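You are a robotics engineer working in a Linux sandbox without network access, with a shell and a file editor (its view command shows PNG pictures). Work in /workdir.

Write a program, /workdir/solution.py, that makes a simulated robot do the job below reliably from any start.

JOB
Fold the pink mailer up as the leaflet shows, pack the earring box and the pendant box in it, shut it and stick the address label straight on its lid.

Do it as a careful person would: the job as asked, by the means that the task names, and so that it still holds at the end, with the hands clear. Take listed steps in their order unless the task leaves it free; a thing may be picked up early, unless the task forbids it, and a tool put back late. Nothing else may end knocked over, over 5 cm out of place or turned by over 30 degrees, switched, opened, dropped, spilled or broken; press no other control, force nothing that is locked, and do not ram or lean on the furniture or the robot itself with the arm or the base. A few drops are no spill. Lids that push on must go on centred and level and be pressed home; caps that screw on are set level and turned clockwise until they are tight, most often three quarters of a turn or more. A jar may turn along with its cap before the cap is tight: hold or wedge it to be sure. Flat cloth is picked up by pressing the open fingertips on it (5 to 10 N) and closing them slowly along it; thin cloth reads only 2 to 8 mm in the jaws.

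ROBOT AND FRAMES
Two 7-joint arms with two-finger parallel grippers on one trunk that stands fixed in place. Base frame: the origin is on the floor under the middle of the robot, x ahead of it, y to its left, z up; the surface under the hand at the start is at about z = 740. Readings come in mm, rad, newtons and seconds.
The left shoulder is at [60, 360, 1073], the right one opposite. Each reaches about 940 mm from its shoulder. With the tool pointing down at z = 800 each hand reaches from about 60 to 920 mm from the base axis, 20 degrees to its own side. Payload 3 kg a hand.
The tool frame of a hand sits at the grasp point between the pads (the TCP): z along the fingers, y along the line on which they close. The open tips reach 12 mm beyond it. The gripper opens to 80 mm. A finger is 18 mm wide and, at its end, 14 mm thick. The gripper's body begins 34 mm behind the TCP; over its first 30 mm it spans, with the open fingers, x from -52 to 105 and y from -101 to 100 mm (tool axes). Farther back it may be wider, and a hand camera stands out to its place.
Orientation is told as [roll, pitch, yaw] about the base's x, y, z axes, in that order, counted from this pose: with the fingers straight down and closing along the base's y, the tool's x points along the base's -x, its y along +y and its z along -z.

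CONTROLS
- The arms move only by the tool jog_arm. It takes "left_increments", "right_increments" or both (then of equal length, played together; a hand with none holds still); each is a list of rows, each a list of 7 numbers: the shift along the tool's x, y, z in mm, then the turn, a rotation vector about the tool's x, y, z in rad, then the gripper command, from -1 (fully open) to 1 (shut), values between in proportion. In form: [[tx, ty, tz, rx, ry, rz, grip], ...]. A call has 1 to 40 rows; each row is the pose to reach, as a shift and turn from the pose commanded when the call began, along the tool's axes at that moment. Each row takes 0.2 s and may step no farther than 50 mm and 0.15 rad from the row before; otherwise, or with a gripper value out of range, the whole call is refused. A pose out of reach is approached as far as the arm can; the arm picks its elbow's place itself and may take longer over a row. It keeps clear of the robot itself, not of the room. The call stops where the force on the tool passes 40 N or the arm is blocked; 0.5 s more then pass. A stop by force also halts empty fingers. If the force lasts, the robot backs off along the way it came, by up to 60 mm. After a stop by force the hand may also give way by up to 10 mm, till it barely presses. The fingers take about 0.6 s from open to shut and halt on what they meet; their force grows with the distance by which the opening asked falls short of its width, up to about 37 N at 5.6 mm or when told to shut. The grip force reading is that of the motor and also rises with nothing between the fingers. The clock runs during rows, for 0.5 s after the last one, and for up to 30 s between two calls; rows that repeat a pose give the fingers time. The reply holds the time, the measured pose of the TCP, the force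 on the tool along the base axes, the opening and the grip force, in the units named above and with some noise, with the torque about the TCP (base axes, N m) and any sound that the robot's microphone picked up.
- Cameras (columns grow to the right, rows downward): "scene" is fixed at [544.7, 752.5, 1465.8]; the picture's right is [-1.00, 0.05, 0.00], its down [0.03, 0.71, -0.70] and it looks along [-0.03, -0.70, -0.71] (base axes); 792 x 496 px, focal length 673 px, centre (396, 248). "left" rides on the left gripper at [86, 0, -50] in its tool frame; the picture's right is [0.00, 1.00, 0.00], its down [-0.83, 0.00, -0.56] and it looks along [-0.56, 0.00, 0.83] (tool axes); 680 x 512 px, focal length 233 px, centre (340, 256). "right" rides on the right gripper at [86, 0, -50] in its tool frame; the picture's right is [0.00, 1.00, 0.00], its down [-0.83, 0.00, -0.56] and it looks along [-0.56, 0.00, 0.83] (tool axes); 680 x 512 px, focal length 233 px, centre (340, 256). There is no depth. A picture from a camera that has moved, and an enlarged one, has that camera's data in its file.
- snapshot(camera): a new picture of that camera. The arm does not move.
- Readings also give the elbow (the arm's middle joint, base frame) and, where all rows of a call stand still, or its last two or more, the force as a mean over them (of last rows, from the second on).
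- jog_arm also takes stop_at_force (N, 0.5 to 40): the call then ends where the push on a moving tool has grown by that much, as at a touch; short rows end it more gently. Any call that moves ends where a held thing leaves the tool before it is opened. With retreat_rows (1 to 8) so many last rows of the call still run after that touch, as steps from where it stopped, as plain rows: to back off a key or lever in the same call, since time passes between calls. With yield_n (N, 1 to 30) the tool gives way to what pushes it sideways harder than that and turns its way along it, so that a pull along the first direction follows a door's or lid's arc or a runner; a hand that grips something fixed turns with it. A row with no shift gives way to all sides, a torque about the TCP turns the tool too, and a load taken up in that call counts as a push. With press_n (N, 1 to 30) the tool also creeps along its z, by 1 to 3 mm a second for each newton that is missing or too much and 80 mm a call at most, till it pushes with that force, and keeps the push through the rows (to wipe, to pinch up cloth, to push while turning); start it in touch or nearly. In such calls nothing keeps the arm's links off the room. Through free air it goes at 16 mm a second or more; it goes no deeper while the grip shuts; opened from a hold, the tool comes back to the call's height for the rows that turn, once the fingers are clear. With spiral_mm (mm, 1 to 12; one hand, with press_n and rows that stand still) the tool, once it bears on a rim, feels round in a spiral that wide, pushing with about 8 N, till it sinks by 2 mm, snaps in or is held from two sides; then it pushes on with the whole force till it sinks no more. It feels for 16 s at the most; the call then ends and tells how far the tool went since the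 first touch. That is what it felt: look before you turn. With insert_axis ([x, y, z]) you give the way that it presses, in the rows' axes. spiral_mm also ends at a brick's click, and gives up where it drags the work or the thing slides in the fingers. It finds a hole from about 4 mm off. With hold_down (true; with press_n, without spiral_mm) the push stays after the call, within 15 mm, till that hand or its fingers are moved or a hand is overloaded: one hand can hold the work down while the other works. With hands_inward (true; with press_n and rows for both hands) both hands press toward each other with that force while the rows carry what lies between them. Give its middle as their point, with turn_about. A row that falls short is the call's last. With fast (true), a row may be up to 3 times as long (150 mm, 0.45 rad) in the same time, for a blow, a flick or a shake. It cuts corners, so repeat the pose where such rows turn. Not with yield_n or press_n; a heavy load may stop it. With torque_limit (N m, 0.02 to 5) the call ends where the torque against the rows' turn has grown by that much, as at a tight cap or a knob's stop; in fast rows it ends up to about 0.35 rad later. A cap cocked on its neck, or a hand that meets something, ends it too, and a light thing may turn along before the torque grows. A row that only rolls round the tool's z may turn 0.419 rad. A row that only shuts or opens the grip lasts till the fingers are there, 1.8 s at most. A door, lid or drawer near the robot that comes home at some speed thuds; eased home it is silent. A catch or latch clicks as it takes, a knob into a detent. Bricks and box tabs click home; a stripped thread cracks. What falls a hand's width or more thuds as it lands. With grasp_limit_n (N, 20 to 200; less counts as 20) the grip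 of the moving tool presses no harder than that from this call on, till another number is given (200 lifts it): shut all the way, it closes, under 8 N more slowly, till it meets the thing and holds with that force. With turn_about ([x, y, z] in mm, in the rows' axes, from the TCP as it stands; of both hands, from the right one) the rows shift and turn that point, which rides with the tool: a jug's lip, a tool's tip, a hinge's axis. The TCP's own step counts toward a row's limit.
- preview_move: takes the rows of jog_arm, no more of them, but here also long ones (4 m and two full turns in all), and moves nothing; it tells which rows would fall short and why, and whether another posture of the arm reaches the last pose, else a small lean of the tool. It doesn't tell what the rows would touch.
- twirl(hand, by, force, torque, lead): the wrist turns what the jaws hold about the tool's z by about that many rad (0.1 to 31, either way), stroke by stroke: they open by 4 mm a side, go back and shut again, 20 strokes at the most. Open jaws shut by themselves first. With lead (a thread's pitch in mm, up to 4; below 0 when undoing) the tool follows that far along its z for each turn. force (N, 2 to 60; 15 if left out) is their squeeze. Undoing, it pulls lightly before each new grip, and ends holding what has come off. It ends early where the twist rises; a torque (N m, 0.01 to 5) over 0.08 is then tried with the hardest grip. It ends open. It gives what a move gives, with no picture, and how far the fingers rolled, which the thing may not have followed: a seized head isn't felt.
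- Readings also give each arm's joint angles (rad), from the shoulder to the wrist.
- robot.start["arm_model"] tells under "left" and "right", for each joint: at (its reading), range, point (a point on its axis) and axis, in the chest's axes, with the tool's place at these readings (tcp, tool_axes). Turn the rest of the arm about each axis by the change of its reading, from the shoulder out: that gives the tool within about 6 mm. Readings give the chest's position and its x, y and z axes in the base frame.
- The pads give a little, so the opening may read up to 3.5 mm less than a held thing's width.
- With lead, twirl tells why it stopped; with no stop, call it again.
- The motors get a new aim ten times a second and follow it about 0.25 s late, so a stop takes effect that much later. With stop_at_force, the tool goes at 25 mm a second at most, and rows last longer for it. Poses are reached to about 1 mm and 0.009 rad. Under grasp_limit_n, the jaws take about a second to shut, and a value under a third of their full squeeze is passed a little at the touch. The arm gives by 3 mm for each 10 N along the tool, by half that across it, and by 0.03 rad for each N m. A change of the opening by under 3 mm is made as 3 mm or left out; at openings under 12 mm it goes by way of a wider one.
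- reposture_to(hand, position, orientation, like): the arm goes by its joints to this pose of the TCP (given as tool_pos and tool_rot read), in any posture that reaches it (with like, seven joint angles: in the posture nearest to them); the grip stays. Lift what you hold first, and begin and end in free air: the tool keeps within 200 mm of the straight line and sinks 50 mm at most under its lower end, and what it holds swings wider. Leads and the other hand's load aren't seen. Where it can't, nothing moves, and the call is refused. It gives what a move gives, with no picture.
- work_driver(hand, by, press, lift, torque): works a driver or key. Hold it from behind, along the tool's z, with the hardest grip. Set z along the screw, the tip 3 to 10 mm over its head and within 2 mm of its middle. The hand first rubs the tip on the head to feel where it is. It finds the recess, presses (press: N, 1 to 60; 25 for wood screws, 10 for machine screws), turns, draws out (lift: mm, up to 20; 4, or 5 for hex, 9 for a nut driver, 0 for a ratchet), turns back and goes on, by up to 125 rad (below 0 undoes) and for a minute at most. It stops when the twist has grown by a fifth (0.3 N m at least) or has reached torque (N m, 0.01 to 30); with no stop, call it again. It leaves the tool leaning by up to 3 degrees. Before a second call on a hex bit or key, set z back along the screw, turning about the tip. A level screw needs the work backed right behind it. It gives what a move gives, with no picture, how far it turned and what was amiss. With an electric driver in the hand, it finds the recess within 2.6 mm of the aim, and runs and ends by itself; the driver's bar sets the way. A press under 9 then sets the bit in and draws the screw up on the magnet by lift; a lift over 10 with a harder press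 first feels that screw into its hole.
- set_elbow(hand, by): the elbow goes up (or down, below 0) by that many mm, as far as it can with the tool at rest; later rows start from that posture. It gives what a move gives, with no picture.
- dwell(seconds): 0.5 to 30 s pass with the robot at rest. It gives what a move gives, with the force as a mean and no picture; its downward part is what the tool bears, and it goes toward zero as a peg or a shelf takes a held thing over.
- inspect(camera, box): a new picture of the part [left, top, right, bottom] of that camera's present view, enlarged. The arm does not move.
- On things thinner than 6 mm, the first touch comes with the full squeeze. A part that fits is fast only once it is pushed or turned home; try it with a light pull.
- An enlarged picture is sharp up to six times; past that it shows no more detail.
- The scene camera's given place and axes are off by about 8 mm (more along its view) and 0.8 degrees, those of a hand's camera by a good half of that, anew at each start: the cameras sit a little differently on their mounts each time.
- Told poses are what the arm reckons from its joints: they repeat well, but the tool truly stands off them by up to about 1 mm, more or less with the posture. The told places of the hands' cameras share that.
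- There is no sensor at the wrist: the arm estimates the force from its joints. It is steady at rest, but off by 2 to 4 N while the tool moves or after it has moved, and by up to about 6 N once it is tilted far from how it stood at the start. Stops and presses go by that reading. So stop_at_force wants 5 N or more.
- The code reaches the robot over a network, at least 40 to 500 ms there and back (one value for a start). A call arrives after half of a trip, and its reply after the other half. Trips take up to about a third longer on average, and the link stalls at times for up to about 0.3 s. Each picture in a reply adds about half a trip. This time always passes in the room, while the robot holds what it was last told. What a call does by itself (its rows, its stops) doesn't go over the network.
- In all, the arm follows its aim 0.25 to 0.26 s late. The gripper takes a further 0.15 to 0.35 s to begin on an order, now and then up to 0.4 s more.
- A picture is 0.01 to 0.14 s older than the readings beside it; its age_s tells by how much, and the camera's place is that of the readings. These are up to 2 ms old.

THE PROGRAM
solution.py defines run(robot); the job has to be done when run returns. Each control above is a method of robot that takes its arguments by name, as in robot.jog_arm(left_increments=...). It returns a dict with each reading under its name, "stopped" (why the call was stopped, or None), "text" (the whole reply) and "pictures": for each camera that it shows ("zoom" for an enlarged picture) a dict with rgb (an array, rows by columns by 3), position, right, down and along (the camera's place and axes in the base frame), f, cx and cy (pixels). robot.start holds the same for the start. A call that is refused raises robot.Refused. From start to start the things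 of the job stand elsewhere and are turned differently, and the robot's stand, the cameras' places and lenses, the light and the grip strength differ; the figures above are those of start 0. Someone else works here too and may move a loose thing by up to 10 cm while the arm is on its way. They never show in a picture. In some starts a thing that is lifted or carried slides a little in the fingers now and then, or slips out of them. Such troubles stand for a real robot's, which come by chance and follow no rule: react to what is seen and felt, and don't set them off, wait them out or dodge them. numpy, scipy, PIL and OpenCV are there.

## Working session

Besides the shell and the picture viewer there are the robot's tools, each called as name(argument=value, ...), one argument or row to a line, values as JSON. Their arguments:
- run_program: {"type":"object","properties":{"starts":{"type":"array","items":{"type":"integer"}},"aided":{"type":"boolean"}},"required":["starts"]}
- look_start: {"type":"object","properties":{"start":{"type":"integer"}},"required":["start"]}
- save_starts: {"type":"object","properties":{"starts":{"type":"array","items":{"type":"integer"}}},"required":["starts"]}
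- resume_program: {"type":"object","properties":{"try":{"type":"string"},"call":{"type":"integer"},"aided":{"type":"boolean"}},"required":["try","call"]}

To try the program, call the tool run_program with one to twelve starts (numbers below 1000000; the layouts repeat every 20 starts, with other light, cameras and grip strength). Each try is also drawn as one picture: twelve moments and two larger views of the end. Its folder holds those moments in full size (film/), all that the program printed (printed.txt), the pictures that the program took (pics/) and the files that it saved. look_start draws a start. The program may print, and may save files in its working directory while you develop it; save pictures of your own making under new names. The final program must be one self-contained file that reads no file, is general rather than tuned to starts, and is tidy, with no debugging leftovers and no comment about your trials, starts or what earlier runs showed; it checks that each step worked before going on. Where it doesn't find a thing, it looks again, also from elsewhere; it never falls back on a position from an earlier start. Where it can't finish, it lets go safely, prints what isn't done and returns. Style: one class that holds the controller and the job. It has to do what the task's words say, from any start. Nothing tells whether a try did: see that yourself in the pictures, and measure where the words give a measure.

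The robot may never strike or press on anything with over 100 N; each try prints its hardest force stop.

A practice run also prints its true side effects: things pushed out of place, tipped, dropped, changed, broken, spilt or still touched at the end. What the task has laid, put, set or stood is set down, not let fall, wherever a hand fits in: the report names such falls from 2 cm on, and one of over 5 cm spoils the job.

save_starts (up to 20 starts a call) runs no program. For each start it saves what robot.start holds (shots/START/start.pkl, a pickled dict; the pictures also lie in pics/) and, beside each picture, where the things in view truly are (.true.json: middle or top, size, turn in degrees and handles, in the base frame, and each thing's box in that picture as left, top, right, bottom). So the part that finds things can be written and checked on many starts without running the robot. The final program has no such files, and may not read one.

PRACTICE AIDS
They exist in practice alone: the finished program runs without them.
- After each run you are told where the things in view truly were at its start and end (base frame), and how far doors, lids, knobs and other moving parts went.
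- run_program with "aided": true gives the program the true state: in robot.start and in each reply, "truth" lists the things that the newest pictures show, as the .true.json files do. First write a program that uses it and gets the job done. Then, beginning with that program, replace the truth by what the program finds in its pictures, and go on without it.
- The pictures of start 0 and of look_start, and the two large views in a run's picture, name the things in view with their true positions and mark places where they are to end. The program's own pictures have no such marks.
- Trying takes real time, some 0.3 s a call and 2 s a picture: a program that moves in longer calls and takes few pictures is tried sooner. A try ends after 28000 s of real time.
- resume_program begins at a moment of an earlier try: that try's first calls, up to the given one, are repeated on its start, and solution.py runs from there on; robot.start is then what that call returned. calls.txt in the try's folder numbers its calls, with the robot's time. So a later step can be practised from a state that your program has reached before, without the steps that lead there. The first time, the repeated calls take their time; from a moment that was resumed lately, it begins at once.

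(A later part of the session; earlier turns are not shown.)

```bash
cd /workdir && ls && cat base.py
```

```text
base.py
geo.py
k
kin.py
lg
mk
pics
runs
shots
solution.py
start0
tmp
import numpy as np, cv2, pickle
from scipy.spatial.transform import Rotation as Rot
np.set_printoptions(suppress=True,precision=1,linewidth=200)
R0=np.diag([-1.,1,-1])
def rpy2R(r): return Rot.from_euler('xyz',r).as_matrix()@R0
def R2rpy(R): return Rot.from_matrix(R@R0.T).as_euler('xyz')
def rz(a): return Rot.from_euler('z',a,degrees=True).as_matrix()
def ry(a): return Rot.from_euler('y',a,degrees=True).as_matrix()
def rx(a): return Rot.from_euler('x',a,degrees=True).as_matrix()
def V(*a): return np.array(a,float)
def ori(z,x):
    z=V(*z);z/=np.linalg.norm(z);x=V(*x);x-=z*(x@z);x/=np.linalg.norm(x)
    return np.c_[x,np.cross(z,x),z]
LOG=open("log.txt","w")
def print(*a): LOG.write(" ".join(map(str,a))+"\n"); LOG.flush()
L,Rr='left','right'
def split(h,R):
    c=np.cross((0,0,-1),R[:,2]); n=np.linalg.norm(c); w=c/n*np.arctan2(n,-R[2,2]) if n>1e-9 else c
    T=Rot.from_rotvec(-w).as_matrix()@R@R0; y=np.arctan2(T[1,0],T[0,0]); lo=np.radians(-262 if h==L else -88)
    return np.r_[w,(y-lo)%(2*np.pi)+lo]
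def join(q): return Rot.from_rotvec(q[:3]).as_matrix()@Rot.from_rotvec((0,0,q[3])).as_matrix()@R0
RG={Rr:[[-2.86,2.86],[-1.73,1.73],[-2.86,2.86],[0.1,3.04],[-2.86,2.86],[-0.576,3.12],[-3.65,2.08]]}; RG[L]=RG[Rr][:6]+[[-3.65,2.08]]
class Abort(Exception): pass
class Count:
    def __init__(s,r): s.r=r; s.n=0
    def __getattr__(s,k):
        def f(**kw):
            o=getattr(s.r,k)(**kw); s.n+=1; return o
        return f
class B:
    def __init__(s,robot):
        s.r=Count(robot); s.last=robot.start; s.hist={}
        s.cmd={h:s.meas(h) for h in(L,Rr)}
        s.grip={h:(1 if s.last[h+'_finger_gap']<10 else 1-s.last[h+'_finger_gap']/40) for h in(L,Rr)}
        for h in s.grip: s.grip[h]=max(-1,s.grip[h])
        s.O=V(0,0,0); s.M=np.eye(3); s.ang={}; s.th={}
        if RESUME:
            s.cmd,s.grip,s.O,s.M,s.ang,s.r.n=pickle.loads(bytes.fromhex(RESUME))
    def save(s):
        s.hist[s.r.n]=pickle.dumps((s.cmd,s.grip,s.O,s.M,s.ang,s.r.n)).hex(); pickle.dump(s.hist,open('hist.pkl','wb'))
    def meas(s,h): return np.array(s.last[h+'_tool_pos'],float),rpy2R(s.last[h+'_tool_rot'])
    def frame(s,x,y,yaw): s.O=V(x,y,740); s.M=rz(yaw)
    def tip(s,h):
        p,R=s.meas(h); return s.M.T@(p+12*R[:,2]-s.O)
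    def ctip(s,h):
        p,R=s.cmd[h]; return s.M.T@(p+12*R[:,2]-s.O)
    def cR(s,h): return s.M.T@s.cmd[h][1]
    def state(s):
        t=s.last.get('truth') or []
        if isinstance(t,dict): t=t['things']
        out=[]
        for x in t:
            s.th[x['name']]=x
            if 'now' in x:
                n=''.join(w[0] for w in x['name'].split()[2:]); s.ang[n]=x['now']
                if abs(x['now'])>0.5: out.append(f"{n}={x['now']:.0f}")
            elif x['name']=='pink mailer': out.append(f"M={x['centre']},{x['yaw']},{x['tilt']}")
        return ' '.join(sorted(out))
    def log(s,h,tag=''):
        o=s.last; g=L if h==Rr else Rr
        f=lambda k:(s.M.T@np.array(o[k+'_force'])).round().astype(int)
        s.state(); s.save()
        print(f"#{s.r.n} {o['time_s']:.0f} {tag} {h[0]}{s.ctip(h)} e{s.tip(h)-s.ctip(h)} F{f(h)} g{o[h+'_finger_gap']:.0f} oF{f(g)} q{min(min(q-a,c-q) for q,(a,c) in zip(o[h+'_joint angles'],RG[h])):.1f} {(o['stopped'] or '')[:60]} {s.state()}",*[l for l in o['text'].split('\n') if 'sound' in l or 'heard' in l or 'short' in l])
    def path(s,h,pts,step=30,rs=0.1,grip=None,tag='',**kw):
        """pts: list of (tip, R) in the mailer frame"""
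        if grip is not None: s.grip[h]=grip
        p0,Q0=s.cmd[h]; W=[]
        for p,R,*g in pts:
            if g: s.grip[h]=g[0]
            R=Q0 if R is None else s.M@R
            p=s.O+s.M@V(*p)-12*R[:,2]
            q0=split(h,Q0); w=split(h,R)-q0
            n=int(max(1,np.ceil(np.linalg.norm(p-p0)/step-1e-6),np.ceil(np.linalg.norm(w)/rs)))
            W+=[(p0+(p-p0)*k/n,join(q0+w*k/n),s.grip[h]) for k in range(1,n+1)]
            p0,Q0=p,R
        for i in range(0,len(W),40):
            p0,Q0=s.cmd[h]
            rows=[[*map(float,Q0.T@(p-p0)),*map(float,Rot.from_matrix(Q0.T@R).as_rotvec()),float(g)] for p,R,g in W[i:i+40]]
            o=s.last=s.r.jog_arm(**{h+'_increments':rows},**kw)
            s.cmd[h]=W[i:i+40][-1][:2]
            if o['stopped'] or 'press_n' in kw or 'short' in o['text']:
                s.cmd[h]=s.meas(h)
                if o['stopped']:
                    if 'force' in o['stopped']: s.cmd={k:s.meas(k) for k in(L,Rr)}
                    break
        s.log(h,tag)
        if (o['stopped'] and 'stop_at_force' not in kw) or 'out of reach' in o['text']: print(o['text'][:600]); s.snap(L); s.snap(Rr); s.snap('scene'); raise Abort
        return o
    def both(s,pl,pr,grip=(None,None),tag='',**kw):
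        """rows (tip,R) for both hands, one row each"""
        for h,g in zip((L,Rr),grip):
            if g is not None: s.grip[h]=g
        for i in range(0,len(pl),40):
            arg={}
            for h,pts in((L,pl),(Rr,pr)):
                p0,Q0=s.cmd[h]; rows=[]; Q=Q0
                for p,R in pts[i:i+40]:
                    Q=Q if R is None else s.M@R
                    p=s.O+s.M@V(*p)-12*Q[:,2]
                    rows.append([*map(float,Q0.T@(p-p0)),*map(float,Rot.from_matrix(Q0.T@Q).as_rotvec()),float(s.grip[h])])
                arg[h+'_increments']=rows; s.cmd[h]=(p,Q)
            o=s.last=s.r.jog_arm(**arg,**kw)
            if o['stopped'] or 'short' in o['text']:
                s.cmd={h:s.meas(h) for h in(L,Rr)}; break
        s.log(L,tag); s.log(Rr,tag); return o
    def go(s,h,p,R=None,**kw): return s.path(h,[(p,R)],**kw)
    def snap(s,c):
        s.last2=s.r.snapshot(camera=c); 
        if 'truth' in s.last2: s.last=dict(s.last,truth=s.last2['truth'])
        s.save(); return s.last2['pictures'][c]
    def dwell(s,t,h=Rr): s.last=s.r.dwell(seconds=t); s.log(h,'dwell')
DN=(0,0,-1)
UP=V(0,0,1)
def tool(lean,cam):
    """lean: horizontal vector, length = degrees, the way the hand leans; cam: camera side"""
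    l=V(*lean,0); a=np.linalg.norm(l)
    R=ori(DN,(*cam,0))
    return R if a==0 else Rot.from_rotvec(np.cross(UP,l/a)*np.radians(a)).as_matrix()@R
def sink(R):
    """how far the rounded tip reaches below its middle"""
    return 8.5*abs(R[2,0])
class Pad:
    """outer pad of an open hand; n = outward direction, cam = camera side, side = lean toward the camera"""
    def __init__(s,n,cam,side=0,lean=3.,gap=80):
        s.n=V(*n,0); c=V(*cam,0); s.grip=1-gap/40
        s.R=Rot.from_rotvec(np.cross(UP,s.n)*np.radians(lean)).as_matrix()@tool(c[:2]*side,cam)
        s.out=s.R[:,1]*np.sign(s.R[:,1]@s.n)*gap/2-UP*(sink(s.R)+14*np.sin(np.radians(lean)))
    def __call__(s,p): return V(*p)-s.out
def hold(b,h,p,R,grip=1,z=-3,top=3,hi=90):
    k=sink(R)+top-3
    b.go(h,(*p,hi+k),R,grip=grip); b.go(h,(*p,7+k)); b.go(h,(*p,z+k),step=1.5,tag='hold')
def catch(b,h,pad,hinge,r,pre=2.0,hi=90):
    H=V(*hinge,0); at=lambda d,z: pad(H+pad.n*d+UP*z)
    b.go(h,at(r+7,hi),pad.R,grip=pad.grip); b.go(h,at(r+7,5)); b.go(h,at(r+7,-.4),step=2)
    d=r-pre+.5
    for k in range(4):
        b.go(h,at(d,-.3),step=2)
        e=(b.tip(h)-b.ctip(h))@pad.n
        if e>pre-.5: break
        d-=pre+.2-e
    return at,d
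def arc(at,d,a0,a1,da=2.5,drop=0): return [(at(d*np.cos(a),d*np.sin(a)-drop),None) for a in np.radians(np.arange(a0,a1+.01,da))]
def roll(at,r,c,a0,a1,da=4):
    """no-slip stroke: edge on the pad c over the tip, past 90 the tip on the face"""
    out=[]
    for a in np.radians(np.linspace(a0,a1,int(np.ceil(abs(a1-a0)/da))+1)):
        q=V(np.cos(a),np.sin(a)); n=V(q[1],-q[0])*1.5
        p=(r*q-V(0,c) if a<np.pi/2 else (r-c)*q)+n+V(0,1.5)
        out.append((at(*p),None))
    return out

G=lambda gap: 1-gap/40
cosd=lambda a: np.cos(np.radians(a)); sind=lambda a: np.sin(np.radians(a))
def park(b,h):
    t=b.ctip(h); sg=-1 if h==L else 1
    b.path(h,[((t[0],t[1],max(t[2],150)),None),((sg*260,0,230),None)],step=45)

def retrue(b,h=L):
    """take the frame from the truth"""
    b.snap(h); b.state(); t=b.th['pink mailer']; b.frame(t['centre'][0],t['centre'][1],t['yaw'])

def drag(b,h,x,y,yaw,speed=5,z=-1.5,hi=90):
    R=tool((0,0),(0,-1))
    hold(b,h,(0,20),R,grip=-1,z=z,hi=hi)
    O0,a0=b.O.copy(),np.degrees(np.arctan2(b.M[1,0],b.M[0,0])); M0=b.M.copy()
    n=int(max(np.hypot(x-O0[0],y-O0[1])/speed,abs(yaw-a0)/speed*3))+1; pts=[]
    for k in np.arange(1,n+1)/n:
        O=O0+(V(x,y,740)-O0)*k; M=rz(a0+(yaw-a0)*k)
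        pts.append((M0.T@(O+M@V(0,20,z)-O0),M0.T@M@R))
    b.path(h,pts,tag='drag'); b.frame(x,y,yaw)
    b.go(h,(0,20,12),step=4)
def back(n,cam,lean=2,side=0):
    """closed hand whose finger's back meets an edge with outward normal n"""
    n=V(*n,0); R=Rot.from_rotvec(np.cross(UP,-n)*np.radians(lean)).as_matrix()@tool(V(*cam)*side,cam)
    return R,n*13+UP*(13*sind(lean)+sink(R))
def lift(b,h,H,n,r,cam,a1,c=2,pre=2,side=0,hi=50,split=0,relief=0,lean=2):
    R,off=back(n,cam,side=side,lean=lean); H=V(*H,0); n=V(*n,0); at=lambda d,z: H+n*d+UP*z+off+n*c*sind(lean)*(lean<0)
    z0=1.5-c
    b.go(h,at(r+6,hi),R,grip=1); b.go(h,at(r+6,5)); b.go(h,at(r+6,z0),step=2)
    d=r-pre
    for k in range(5):
        b.go(h,at(d,z0),step=2,tag='catch')
        e=(b.tip(h)-b.ctip(h))@n
        if e>pre-.6: break
        d-=max(1,pre-e)
    r0=d+e; print('edge at',r0)
    def pt(a):
        q=V(cosd(a),sind(a)); k=pre*max(0,1-a/50)-relief*min(a,90)/90
        p=((r0-k)*q-V(0,c) if a<90 else (r0-k-c)*q)+V(q[1],-q[0])*1.5+V(0,1.5)
        p[1]+=1.5*max(0,1-a/30)
        return at(*p),None
    pts=[pt(a) for a in np.r_[1.5,3,5,7.5,np.linspace(10,a1,int((a1-10)/3.5)+1)]]
    for i in range(0,len(pts),split or 99):
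        b.path(h,pts[i:i+(split or 99)],tag='lift')
        if split: b.snap(h)
    pt.r0=r0; return pt
def up(b,h,z=130):
    t=b.ctip(h); b.path(h,[((t[0],t[1],t[2]+8),None)],step=4); b.go(h,(t[0],t[1],max(z,t[2]+20)))
def earf(sg,fb,a,e):
    """hinge foot, up the hinge, along the ear; fb=-1 front, +1 back"""
    w=V(0,fb*cosd(a),sind(a)); n=V(0,-fb*sind(a),cosd(a))
    return V(sg*80,fb*54.4,1.5),w,V(sg,0,0)*cosd(e)+n*sind(e)
def airear(b,h,sg,a,e1,e0=0):
    def pose(e,w0=33,a=a):
        H,w,r=earf(sg,-1,a,e); return H+w*w0+r*30,ori(-w,r)
    b.path(h,[pose(e0,95)],grip=G(30)); b.path(h,[pose(e0)],step=12); b.path(h,[pose(e0)]*2,grip=1,tag='pinch')
    b.path(h,[pose(e,a=87) for e in np.linspace(e0,e1,int((e1-e0)/5)+1)],tag='turn'); b.snap(h); b.dwell(6,h)
    b.path(h,[pose(e,a=87) for e in np.linspace(e1,90,8)]); b.path(h,[pose(90,a=87)]*2,grip=G(30)); b.path(h,[pose(90,95,a=87)]); b.snap(h); b.log(h,'free')

def earpose(a,e,out=0,th=36,r0=32,w0=41):
    H,w,r=earf(1,1,a,e); d=w*cosd(th)+r*sind(th)
    return H+w*w0+r*r0+d*out,ori(-d,r)
def uv(a): return V(cosd(a),sind(a))
def rollpose(sg,al,ph,gap,c=12,lam=0,v=-8,fwd=5,ds=0,dz=0):
    """inner finger on the inner wall; lam = outward lean"""
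    be=al+ph; J=V(83,1.5)+61*uv(al)+6.7*uv(al+ph/2); q=uv(be); n=V(q[1],-q[0])*1.5
    upv=uv(90-lam); out=uv(-lam)
    if be<90-lam: pad=J+59.5*q+n-c*upv+14*out
    elif be<180-lam: pad=J+(59.5-c)*q+n+14*out
    else: pad=J+(45.5-c)*q+n
    m=pad+out*gap/2+V(ds,dz)
    R=ry(sg*lam)@rx(fwd)@tool((0,0),(0,-1))
    return V(sg*m[0],v,m[1]+sink(rx(fwd)@tool((0,0),(0,-1)))*(be>90)),R,G(gap)
def rollpath(sg,keys,**kw):
    out=[]
    for a,b in zip(keys,keys[1:]):
        n=int(np.ceil(max(abs(b[0]-a[0])*2+abs(b[1]-a[1]),abs(b[2]-a[2]))/7))
        for k in range(1,n+1):
            al,ph,gap=V(*a)+(V(*b)-V(*a))*k/n; out.append(rollpose(sg,al,ph,gap,**kw))
    return out
def slide(b,h,poses,x,y,yaw,**kw):
    """poses in the moving mailer frame while that frame goes to x,y,yaw"""
    O0,M0=b.O.copy(),b.M.copy(); a0=np.degrees(np.arctan2(M0[1,0],M0[0,0])); pts=[]
    for i,(p,R,*g) in enumerate(poses):
        k=(i+1)/len(poses); O=O0+(V(x,y,740)-O0)*k; M=rz(a0+(yaw-a0)*k)
        pts.append((M0.T@(O+M@V(*p)-O0),M0.T@M@R,*g))
    b.path(h,pts,**kw); b.frame(x,y,yaw)
def sidepose(sg,po,gap,lam,v=-10,fwd=6):
    """po = (s,z) of the outer pad's tip"""
    m=V(*po)-uv(-lam)*gap/2
    return V(sg*m[0],v,m[1]),ry(sg*lam)@rx(fwd)@tool((0,0),(0,-1)),G(gap)
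def wallpt(al,rho,off=1.5): return V(83,1.5)+rho*uv(al)+off*uv(al-90)
HN={-1:L,1:Rr}
def st_front(b,a1=156):
    hold(b,Rr,(85,26),tool((0,8),(0,-1)),grip=-1,z=-4.5,hi=30)
    pt=lift(b,L,(-52,-54.4),(0,-1),61,(-1,0),a1,c=10,side=0,lean=-6,pre=1)
    b.snap(L); b.dwell(7,L); b.path(L,[pt(a) for a in range(a1-5,69,-6)]); b.snap(L); up(b,L); up(b,Rr)
def st_fear(b,sg,e1=150):
    h,o=HN[sg],HN[-sg]; b.go(h,(sg*160,-54,130)); b.go(o,(-sg*60,165,130),tool((0,4),(0,-1))); retrue(b,h)
    hold(b,o,(-sg*60,168),tool((0,4),(0,-1)),grip=-1,z=-3,hi=100)
    a=b.ang['fw']
    def pose(e,w0=39,a=a):
        H,w,r=earf(sg,-1,a,e); return H+w*w0+r*40,ori(-w,r)
    b.path(h,[pose(0,95)],grip=G(30)); b.path(h,[pose(0)],step=12); b.path(h,[pose(0)]*2,grip=1,tag='pinch')
    b.path(h,[pose(e,a=87) for e in np.linspace(0,e1,int(e1/5.5)+1)],tag='turn'); b.snap(h); b.dwell(6,h)
    b.path(h,[pose(e,a=87) for e in np.linspace(e1,90,11)]); b.path(h,[pose(90,a=87)]*2,grip=G(30)); b.path(h,[pose(90,95,a=87)]); b.snap(h); b.log(h,'free')
    b.go(h,(sg*170,0,130),tool((0,0),(0,-1))); up(b,o)
def st_hold(b,sg):
    b.go(HN[-sg],(-sg*115,26,130)); retrue(b,HN[sg]); hold(b,HN[-sg],(-sg*115,26),tool((0,4),(0,-1)),grip=-1,z=-4.5,hi=100)
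def st_bear(b,sg,a1=150):
    h=HN[sg]
    pt=lift(b,h,(sg*80,83),(sg,0),50,(0,-1),46,hi=80,relief=2); b.snap(h); b.log(h); b.dwell(1,h)
    r=pt.r0; R,off=back((sg,0),(0,-1)); at=lambda d,z:(V(sg*(80+d),83,z)+off,None)
    b.path(h,[at(r+4,30),at(r+4,8)],step=10); b.snap(h); b.log(h,'rest')
    def p2(a,c=11):
        q=uv(a); return at(*((r*q-V(0,c) if a<90 else (r-c)*q)+V(q[1],-q[0])*1.5+V(0,1.5)))
    b.path(h,[p2(a) for a in np.linspace(20,a1,30)],tag='ear'); b.snap(h); b.dwell(6,h)
    b.path(h,[p2(a) for a in range(a1-5,69,-8)]); up(b,h,100); b.snap(h); b.log(h,'free')
def st_curl(b,sg):
    h=HN[sg]
    pt=lift(b,h,(sg*147.3,0),(sg,0),63,(0,-1),66,hi=80,relief=3); b.dwell(4,h)
    b.go(h,b.ctip(h)+V(sg*45,0,10),step=8); up(b,h,90); b.snap(h); b.log(h)
def st_hook(b,sg,end=9):
    h=HN[sg]; kw=dict(v=-12,fwd=6)
    p,R,g=rollpose(sg,0,28,70,ds=8,**kw)
    b.go(h,p+V(0,0,70),R,grip=g); b.go(h,p); b.go(h,rollpose(sg,0,28,70,**kw)[0],step=2,tag='touch')
    K=[(0,28,70),(20,35,70),(45,45,70),(70,55,70),(90,65,70),(90,90,70),(90,110,60),(90,130,45),(90,150,30)][:end]
    b.path(h,rollpath(sg,K[:5],**kw)); b.snap(h); b.log(h)
    for i in range(4,len(K)-1):
        b.path(h,rollpath(sg,K[i:i+2],**kw),tag=str(K[i+1])); b.snap(h); b.log(h)
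    return K,kw
def st_unhook(b,sg,K,kw):
    h=HN[sg]; b.dwell(6,h); b.path(h,rollpath(sg,K[:2:-1],**kw)); up(b,h,170); b.snap(h); b.log(h)
def st_raise(b):
    up(b,Rr); b.go(L,(-260,-40,180)); retrue(b,Rr)
    e=b.ang['rbe']; ep=lambda a,e,out=0: earpose(a,e,out,th=32,r0=36,w0=42)
    b.path(Rr,[((160,120,130),None),ep(0,e,60)],grip=G(30)); b.path(Rr,[ep(0,e)],step=12); b.path(Rr,[ep(0,e)]*2,grip=1,tag='pinch')
    P=lambda A:[ep(a,np.interp(a,[0,30,72,90],[e,e,48,48])) for a in A]
    slide(b,Rr,P(np.linspace(2,45,22)),500,30,-82,tag='raise')
    b.path(Rr,P(np.linspace(47,90,17)),tag='raise'); b.snap(L); b.log(Rr)
def st_push(b,sg=-1,lam=24):
    h=HN[sg]; ph1=lambda al: wallpt(al,62)-8*uv(90-lam) if al<90-lam else wallpt(al,54)
    S=lambda po,gap,l: sidepose(sg,po,gap,l)
    p,R,g=S(ph1(50)+V(10,0),80,lam)
    b.go(h,p+V(sg*20,0,70),R,grip=g); b.go(h,p+V(sg*3,0,10)); b.go(h,p,step=4)
    b.path(h,[S(ph1(a),80,lam) for a in np.linspace(48,90,15)],tag='ph1'); b.snap(h); b.log(h)
    K=[(54,80,lam),(54,52,lam),(46,48,lam-5),(36,44,10),(30,34,4),(27,22,0)]
    for k0,k1 in zip(K,K[1:]):
        b.path(h,[S(wallpt(90,r),gap,l) for r,gap,l in np.linspace(k0,k1,6)[1:]],tag=str(k1)); b.snap(h); b.log(h)
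```

```bash
cd /workdir && cat /tmp/x.py; cat mk; cat lg; cat k; ls runs | tail -5; cat runs/043_start17/solution.py | tail -60
```

```text
def run(robot):
    b=B(robot); D=tool((0,0),(0,-1)); h=Rr
    b.go(Rr,(260,-40,150),D)
    p,R=b.ctip(L),b.cR(L)
    slide(b,L,[(p+V(0,0,2.5),R)]*16,460,80,-105,tag='carry'); b.go(L,p,ry(1)@R,step=1); retrue(b,Rr); b.log(L)
    pt=lift(b,h,(147.3,0),(1,0),63,(0,-1),66,hi=80,relief=3,split=7); b.dwell(4,h)
    b.go(h,b.ctip(h)+V(45,0,10),step=8); up(b,h,90); b.snap(h); b.log(h)
    kw=dict(v=-5,fwd=0)
    p,R,g=rollpose(1,0,28,50,ds=8,**kw)
    b.go(h,p+V(0,0,70),R,grip=g); b.go(h,p); b.go(h,rollpose(1,0,28,50,**kw)[0],step=2,tag='touch')
    K=[(0,28,50),(20,35,60),(45,45,70),(70,55,70),(90,65,70),(90,90,70),(90,110,60),(90,130,45),(90,150,30),(90,165,20)]
    for i in range(len(K)-1):
        b.path(h,rollpath(1,K[i:i+2],**kw),tag=str(K[i+1])); b.snap(h); b.log(h)
    b.path(h,[((77,-5,29),None,G(15)),((79,-5,29),None,G(11)),((79.7,-5,29),None,1),((79.7,-5,29),None,1)],tag='squeeze'); b.snap(h); b.log(h)
    b.path(h,[(b.ctip(h),None)]*3,grip=G(30),tag='open'); up(b,h,150); b.snap(h); b.log(h); b.snap('scene')
#!/usr/bin/env python3
import sys,pickle,glob
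r=None
if len(sys.argv)>1: r=pickle.load(open(glob.glob(f'runs/{int(sys.argv[1]):03d}_*')[0]+'/hist.pkl','rb'))[int(sys.argv[2])]
open('solution.py','w').write(f'RESUME={r!r}\n'+open('base.py').read()+open('/tmp/x.py').read().replace('def run(','def run0(')+'\ndef run(robot):\n    try: run0(robot)\n    except Abort: pass\n')
#!/bin/bash
d=$(ls -d /workdir/runs/*/ | sort | tail -1); echo $d; cat $d/log.txt | sed -e 's/M=\[\([0-9]*\)\.0, \(-*[0-9]*\)\.0, \([0-9]*\)\.0\],\(-*[0-9]*\)\.0/M=\1,\2,\3,\4/' -e 's/  */ /g' | cut -c1-${1:-220}
#!/bin/bash
cd /workdir; PYTHONPATH=/workdir:$PYTHONPATH python3 /tmp/k.py
040_start17
041_start17
042_start17
043_start17
044_start17
def st_bear(b,sg,a1=150):
    h=HN[sg]
    pt=lift(b,h,(sg*80,83),(sg,0),50,(0,-1),46,hi=80,relief=2); b.snap(h); b.log(h); b.dwell(1,h)
    r=pt.r0; R,off=back((sg,0),(0,-1)); at=lambda d,z:(V(sg*(80+d),83,z)+off,None)
    b.path(h,[at(r+4,30),at(r+4,8)],step=10); b.snap(h); b.log(h,'rest')
    def p2(a,c=11):
        q=uv(a); return at(*((r*q-V(0,c) if a<90 else (r-c)*q)+V(q[1],-q[0])*1.5+V(0,1.5)))
    b.path(h,[p2(a) for a in np.linspace(20,a1,30)],tag='ear'); b.snap(h); b.dwell(6,h)
    b.path(h,[p2(a) for a in range(a1-5,69,-8)]); up(b,h,100); b.snap(h); b.log(h,'free')
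def st_curl(b,sg):
    h=HN[sg]
    pt=lift(b,h,(sg*147.3,0),(sg,0),63,(0,-1),66,hi=80,relief=3); b.dwell(4,h)
    b.go(h,b.ctip(h)+V(sg*45,0,10),step=8); up(b,h,90); b.snap(h); b.log(h)
def st_hook(b,sg,end=9):
    h=HN[sg]; kw=dict(v=-12,fwd=6)
    p,R,g=rollpose(sg,0,28,70,ds=8,**kw)
    b.go(h,p+V(0,0,70),R,grip=g); b.go(h,p); b.go(h,rollpose(sg,0,28,70,**kw)[0],step=2,tag='touch')
    K=[(0,28,70),(20,35,70),(45,45,70),(70,55,70),(90,65,70),(90,90,70),(90,110,60),(90,130,45),(90,150,30)][:end]
    b.path(h,rollpath(sg,K[:5],**kw)); b.snap(h); b.log(h)
    for i in range(4,len(K)-1):
        b.path(h,rollpath(sg,K[i:i+2],**kw),tag=str(K[i+1])); b.snap(h); b.log(h)
    return K,kw
def st_unhook(b,sg,K,kw):
    h=HN[sg]; b.dwell(6,h); b.path(h,rollpath(sg,K[:2:-1],**kw)); up(b,h,170); b.snap(h); b.log(h)
def st_raise(b):
    up(b,Rr); b.go(L,(-260,-40,180)); retrue(b,Rr)
    e=b.ang['rbe']; ep=lambda a,e,out=0: earpose(a,e,out,th=32,r0=36,w0=42)
    b.path(Rr,[((160,120,130),None),ep(0,e,60)],grip=G(30)); b.path(Rr,[ep(0,e)],step=12); b.path(Rr,[ep(0,e)]*2,grip=1,tag='pinch')
    P=lambda A:[ep(a,np.interp(a,[0,30,72,90],[e,e,48,48])) for a in A]
    slide(b,Rr,P(np.linspace(2,45,22)),500,30,-82,tag='raise')
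    b.path(Rr,P(np.linspace(47,90,17)),tag='raise'); b.snap(L); b.log(Rr)
def st_push(b,sg=-1,lam=24):
    h=HN[sg]; ph1=lambda al: wallpt(al,62)-8*uv(90-lam) if al<90-lam else wallpt(al,54)
    S=lambda po,gap,l: sidepose(sg,po,gap,l)
    p,R,g=S(ph1(50)+V(10,0),80,lam)
    b.go(h,p+V(sg*20,0,70),R,grip=g); b.go(h,p+V(sg*3,0,10)); b.go(h,p,step=4)
    b.path(h,[S(ph1(a),80,lam) for a in np.linspace(48,90,15)],tag='ph1'); b.snap(h); b.log(h)
    K=[(54,80,lam),(54,52,lam),(46,48,lam-5),(36,44,10),(30,34,4),(27,22,0)]
    for k0,k1 in zip(K,K[1:]):
        b.path(h,[S(wallpt(90,r),gap,l) for r,gap,l in np.linspace(k0,k1,6)[1:]],tag=str(k1)); b.snap(h); b.log(h)
def run0(robot):
    b=B(robot); D=tool((0,0),(0,-1))
    ep=lambda a,e,out=0: earpose(a,e,out,th=32,r0=36,w0=42)
    b.path(Rr,[ep(90,48)]*2,grip=G(30)); b.path(Rr,[ep(90,48,60)],step=10); b.go(Rr,(190,-20,150),D,grip=-1); retrue(b,Rr); b.log(Rr,'let go')
    b.go(L,(-79.7,-38,100),rx(15)@D,grip=G(30)); b.go(L,(-79.7,-46,68)); b.go(L,(-79.7,-38,38),step=8); b.path(L,[(b.ctip(L),None)]*2,grip=1,tag='pinch')
    b.go(L,(-79.7,-38,35.5),step=1,tag='press'); retrue(b,Rr); b.log(L)
    R=rx(20)@D
    def ear(e,out=0):
        Hh,w,rr=earf(1,1,90,e); n=V(sind(e),cosd(e),0)
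        return Hh+w*38+rr*40+n*(1.5+out+9*abs(R[:,0]@n)+7*abs(R[:,1]@n))+V(47,0,0),R
    e0=b.ang['rbe']
    p,_=ear(e0,6); b.go(Rr,p+V(25,-20,50),R); b.go(Rr,p+V(20,0,0)); b.go(Rr,p,step=5)
    for e1 in (105,125,145):
        b.path(Rr,[ear(e) for e in np.arange(70,e1+1,5)],tag='ear'); b.snap(Rr); b.dwell(6)
        b.path(Rr,[ear(e) for e in np.arange(e1,59,-10)]); b.snap(Rr); b.log(Rr,'free')
    b.go(Rr,b.ctip(Rr)+V(30,-10,60)); b.snap('scene')

def run(robot):
    try: run0(robot)
    except Abort: pass
```

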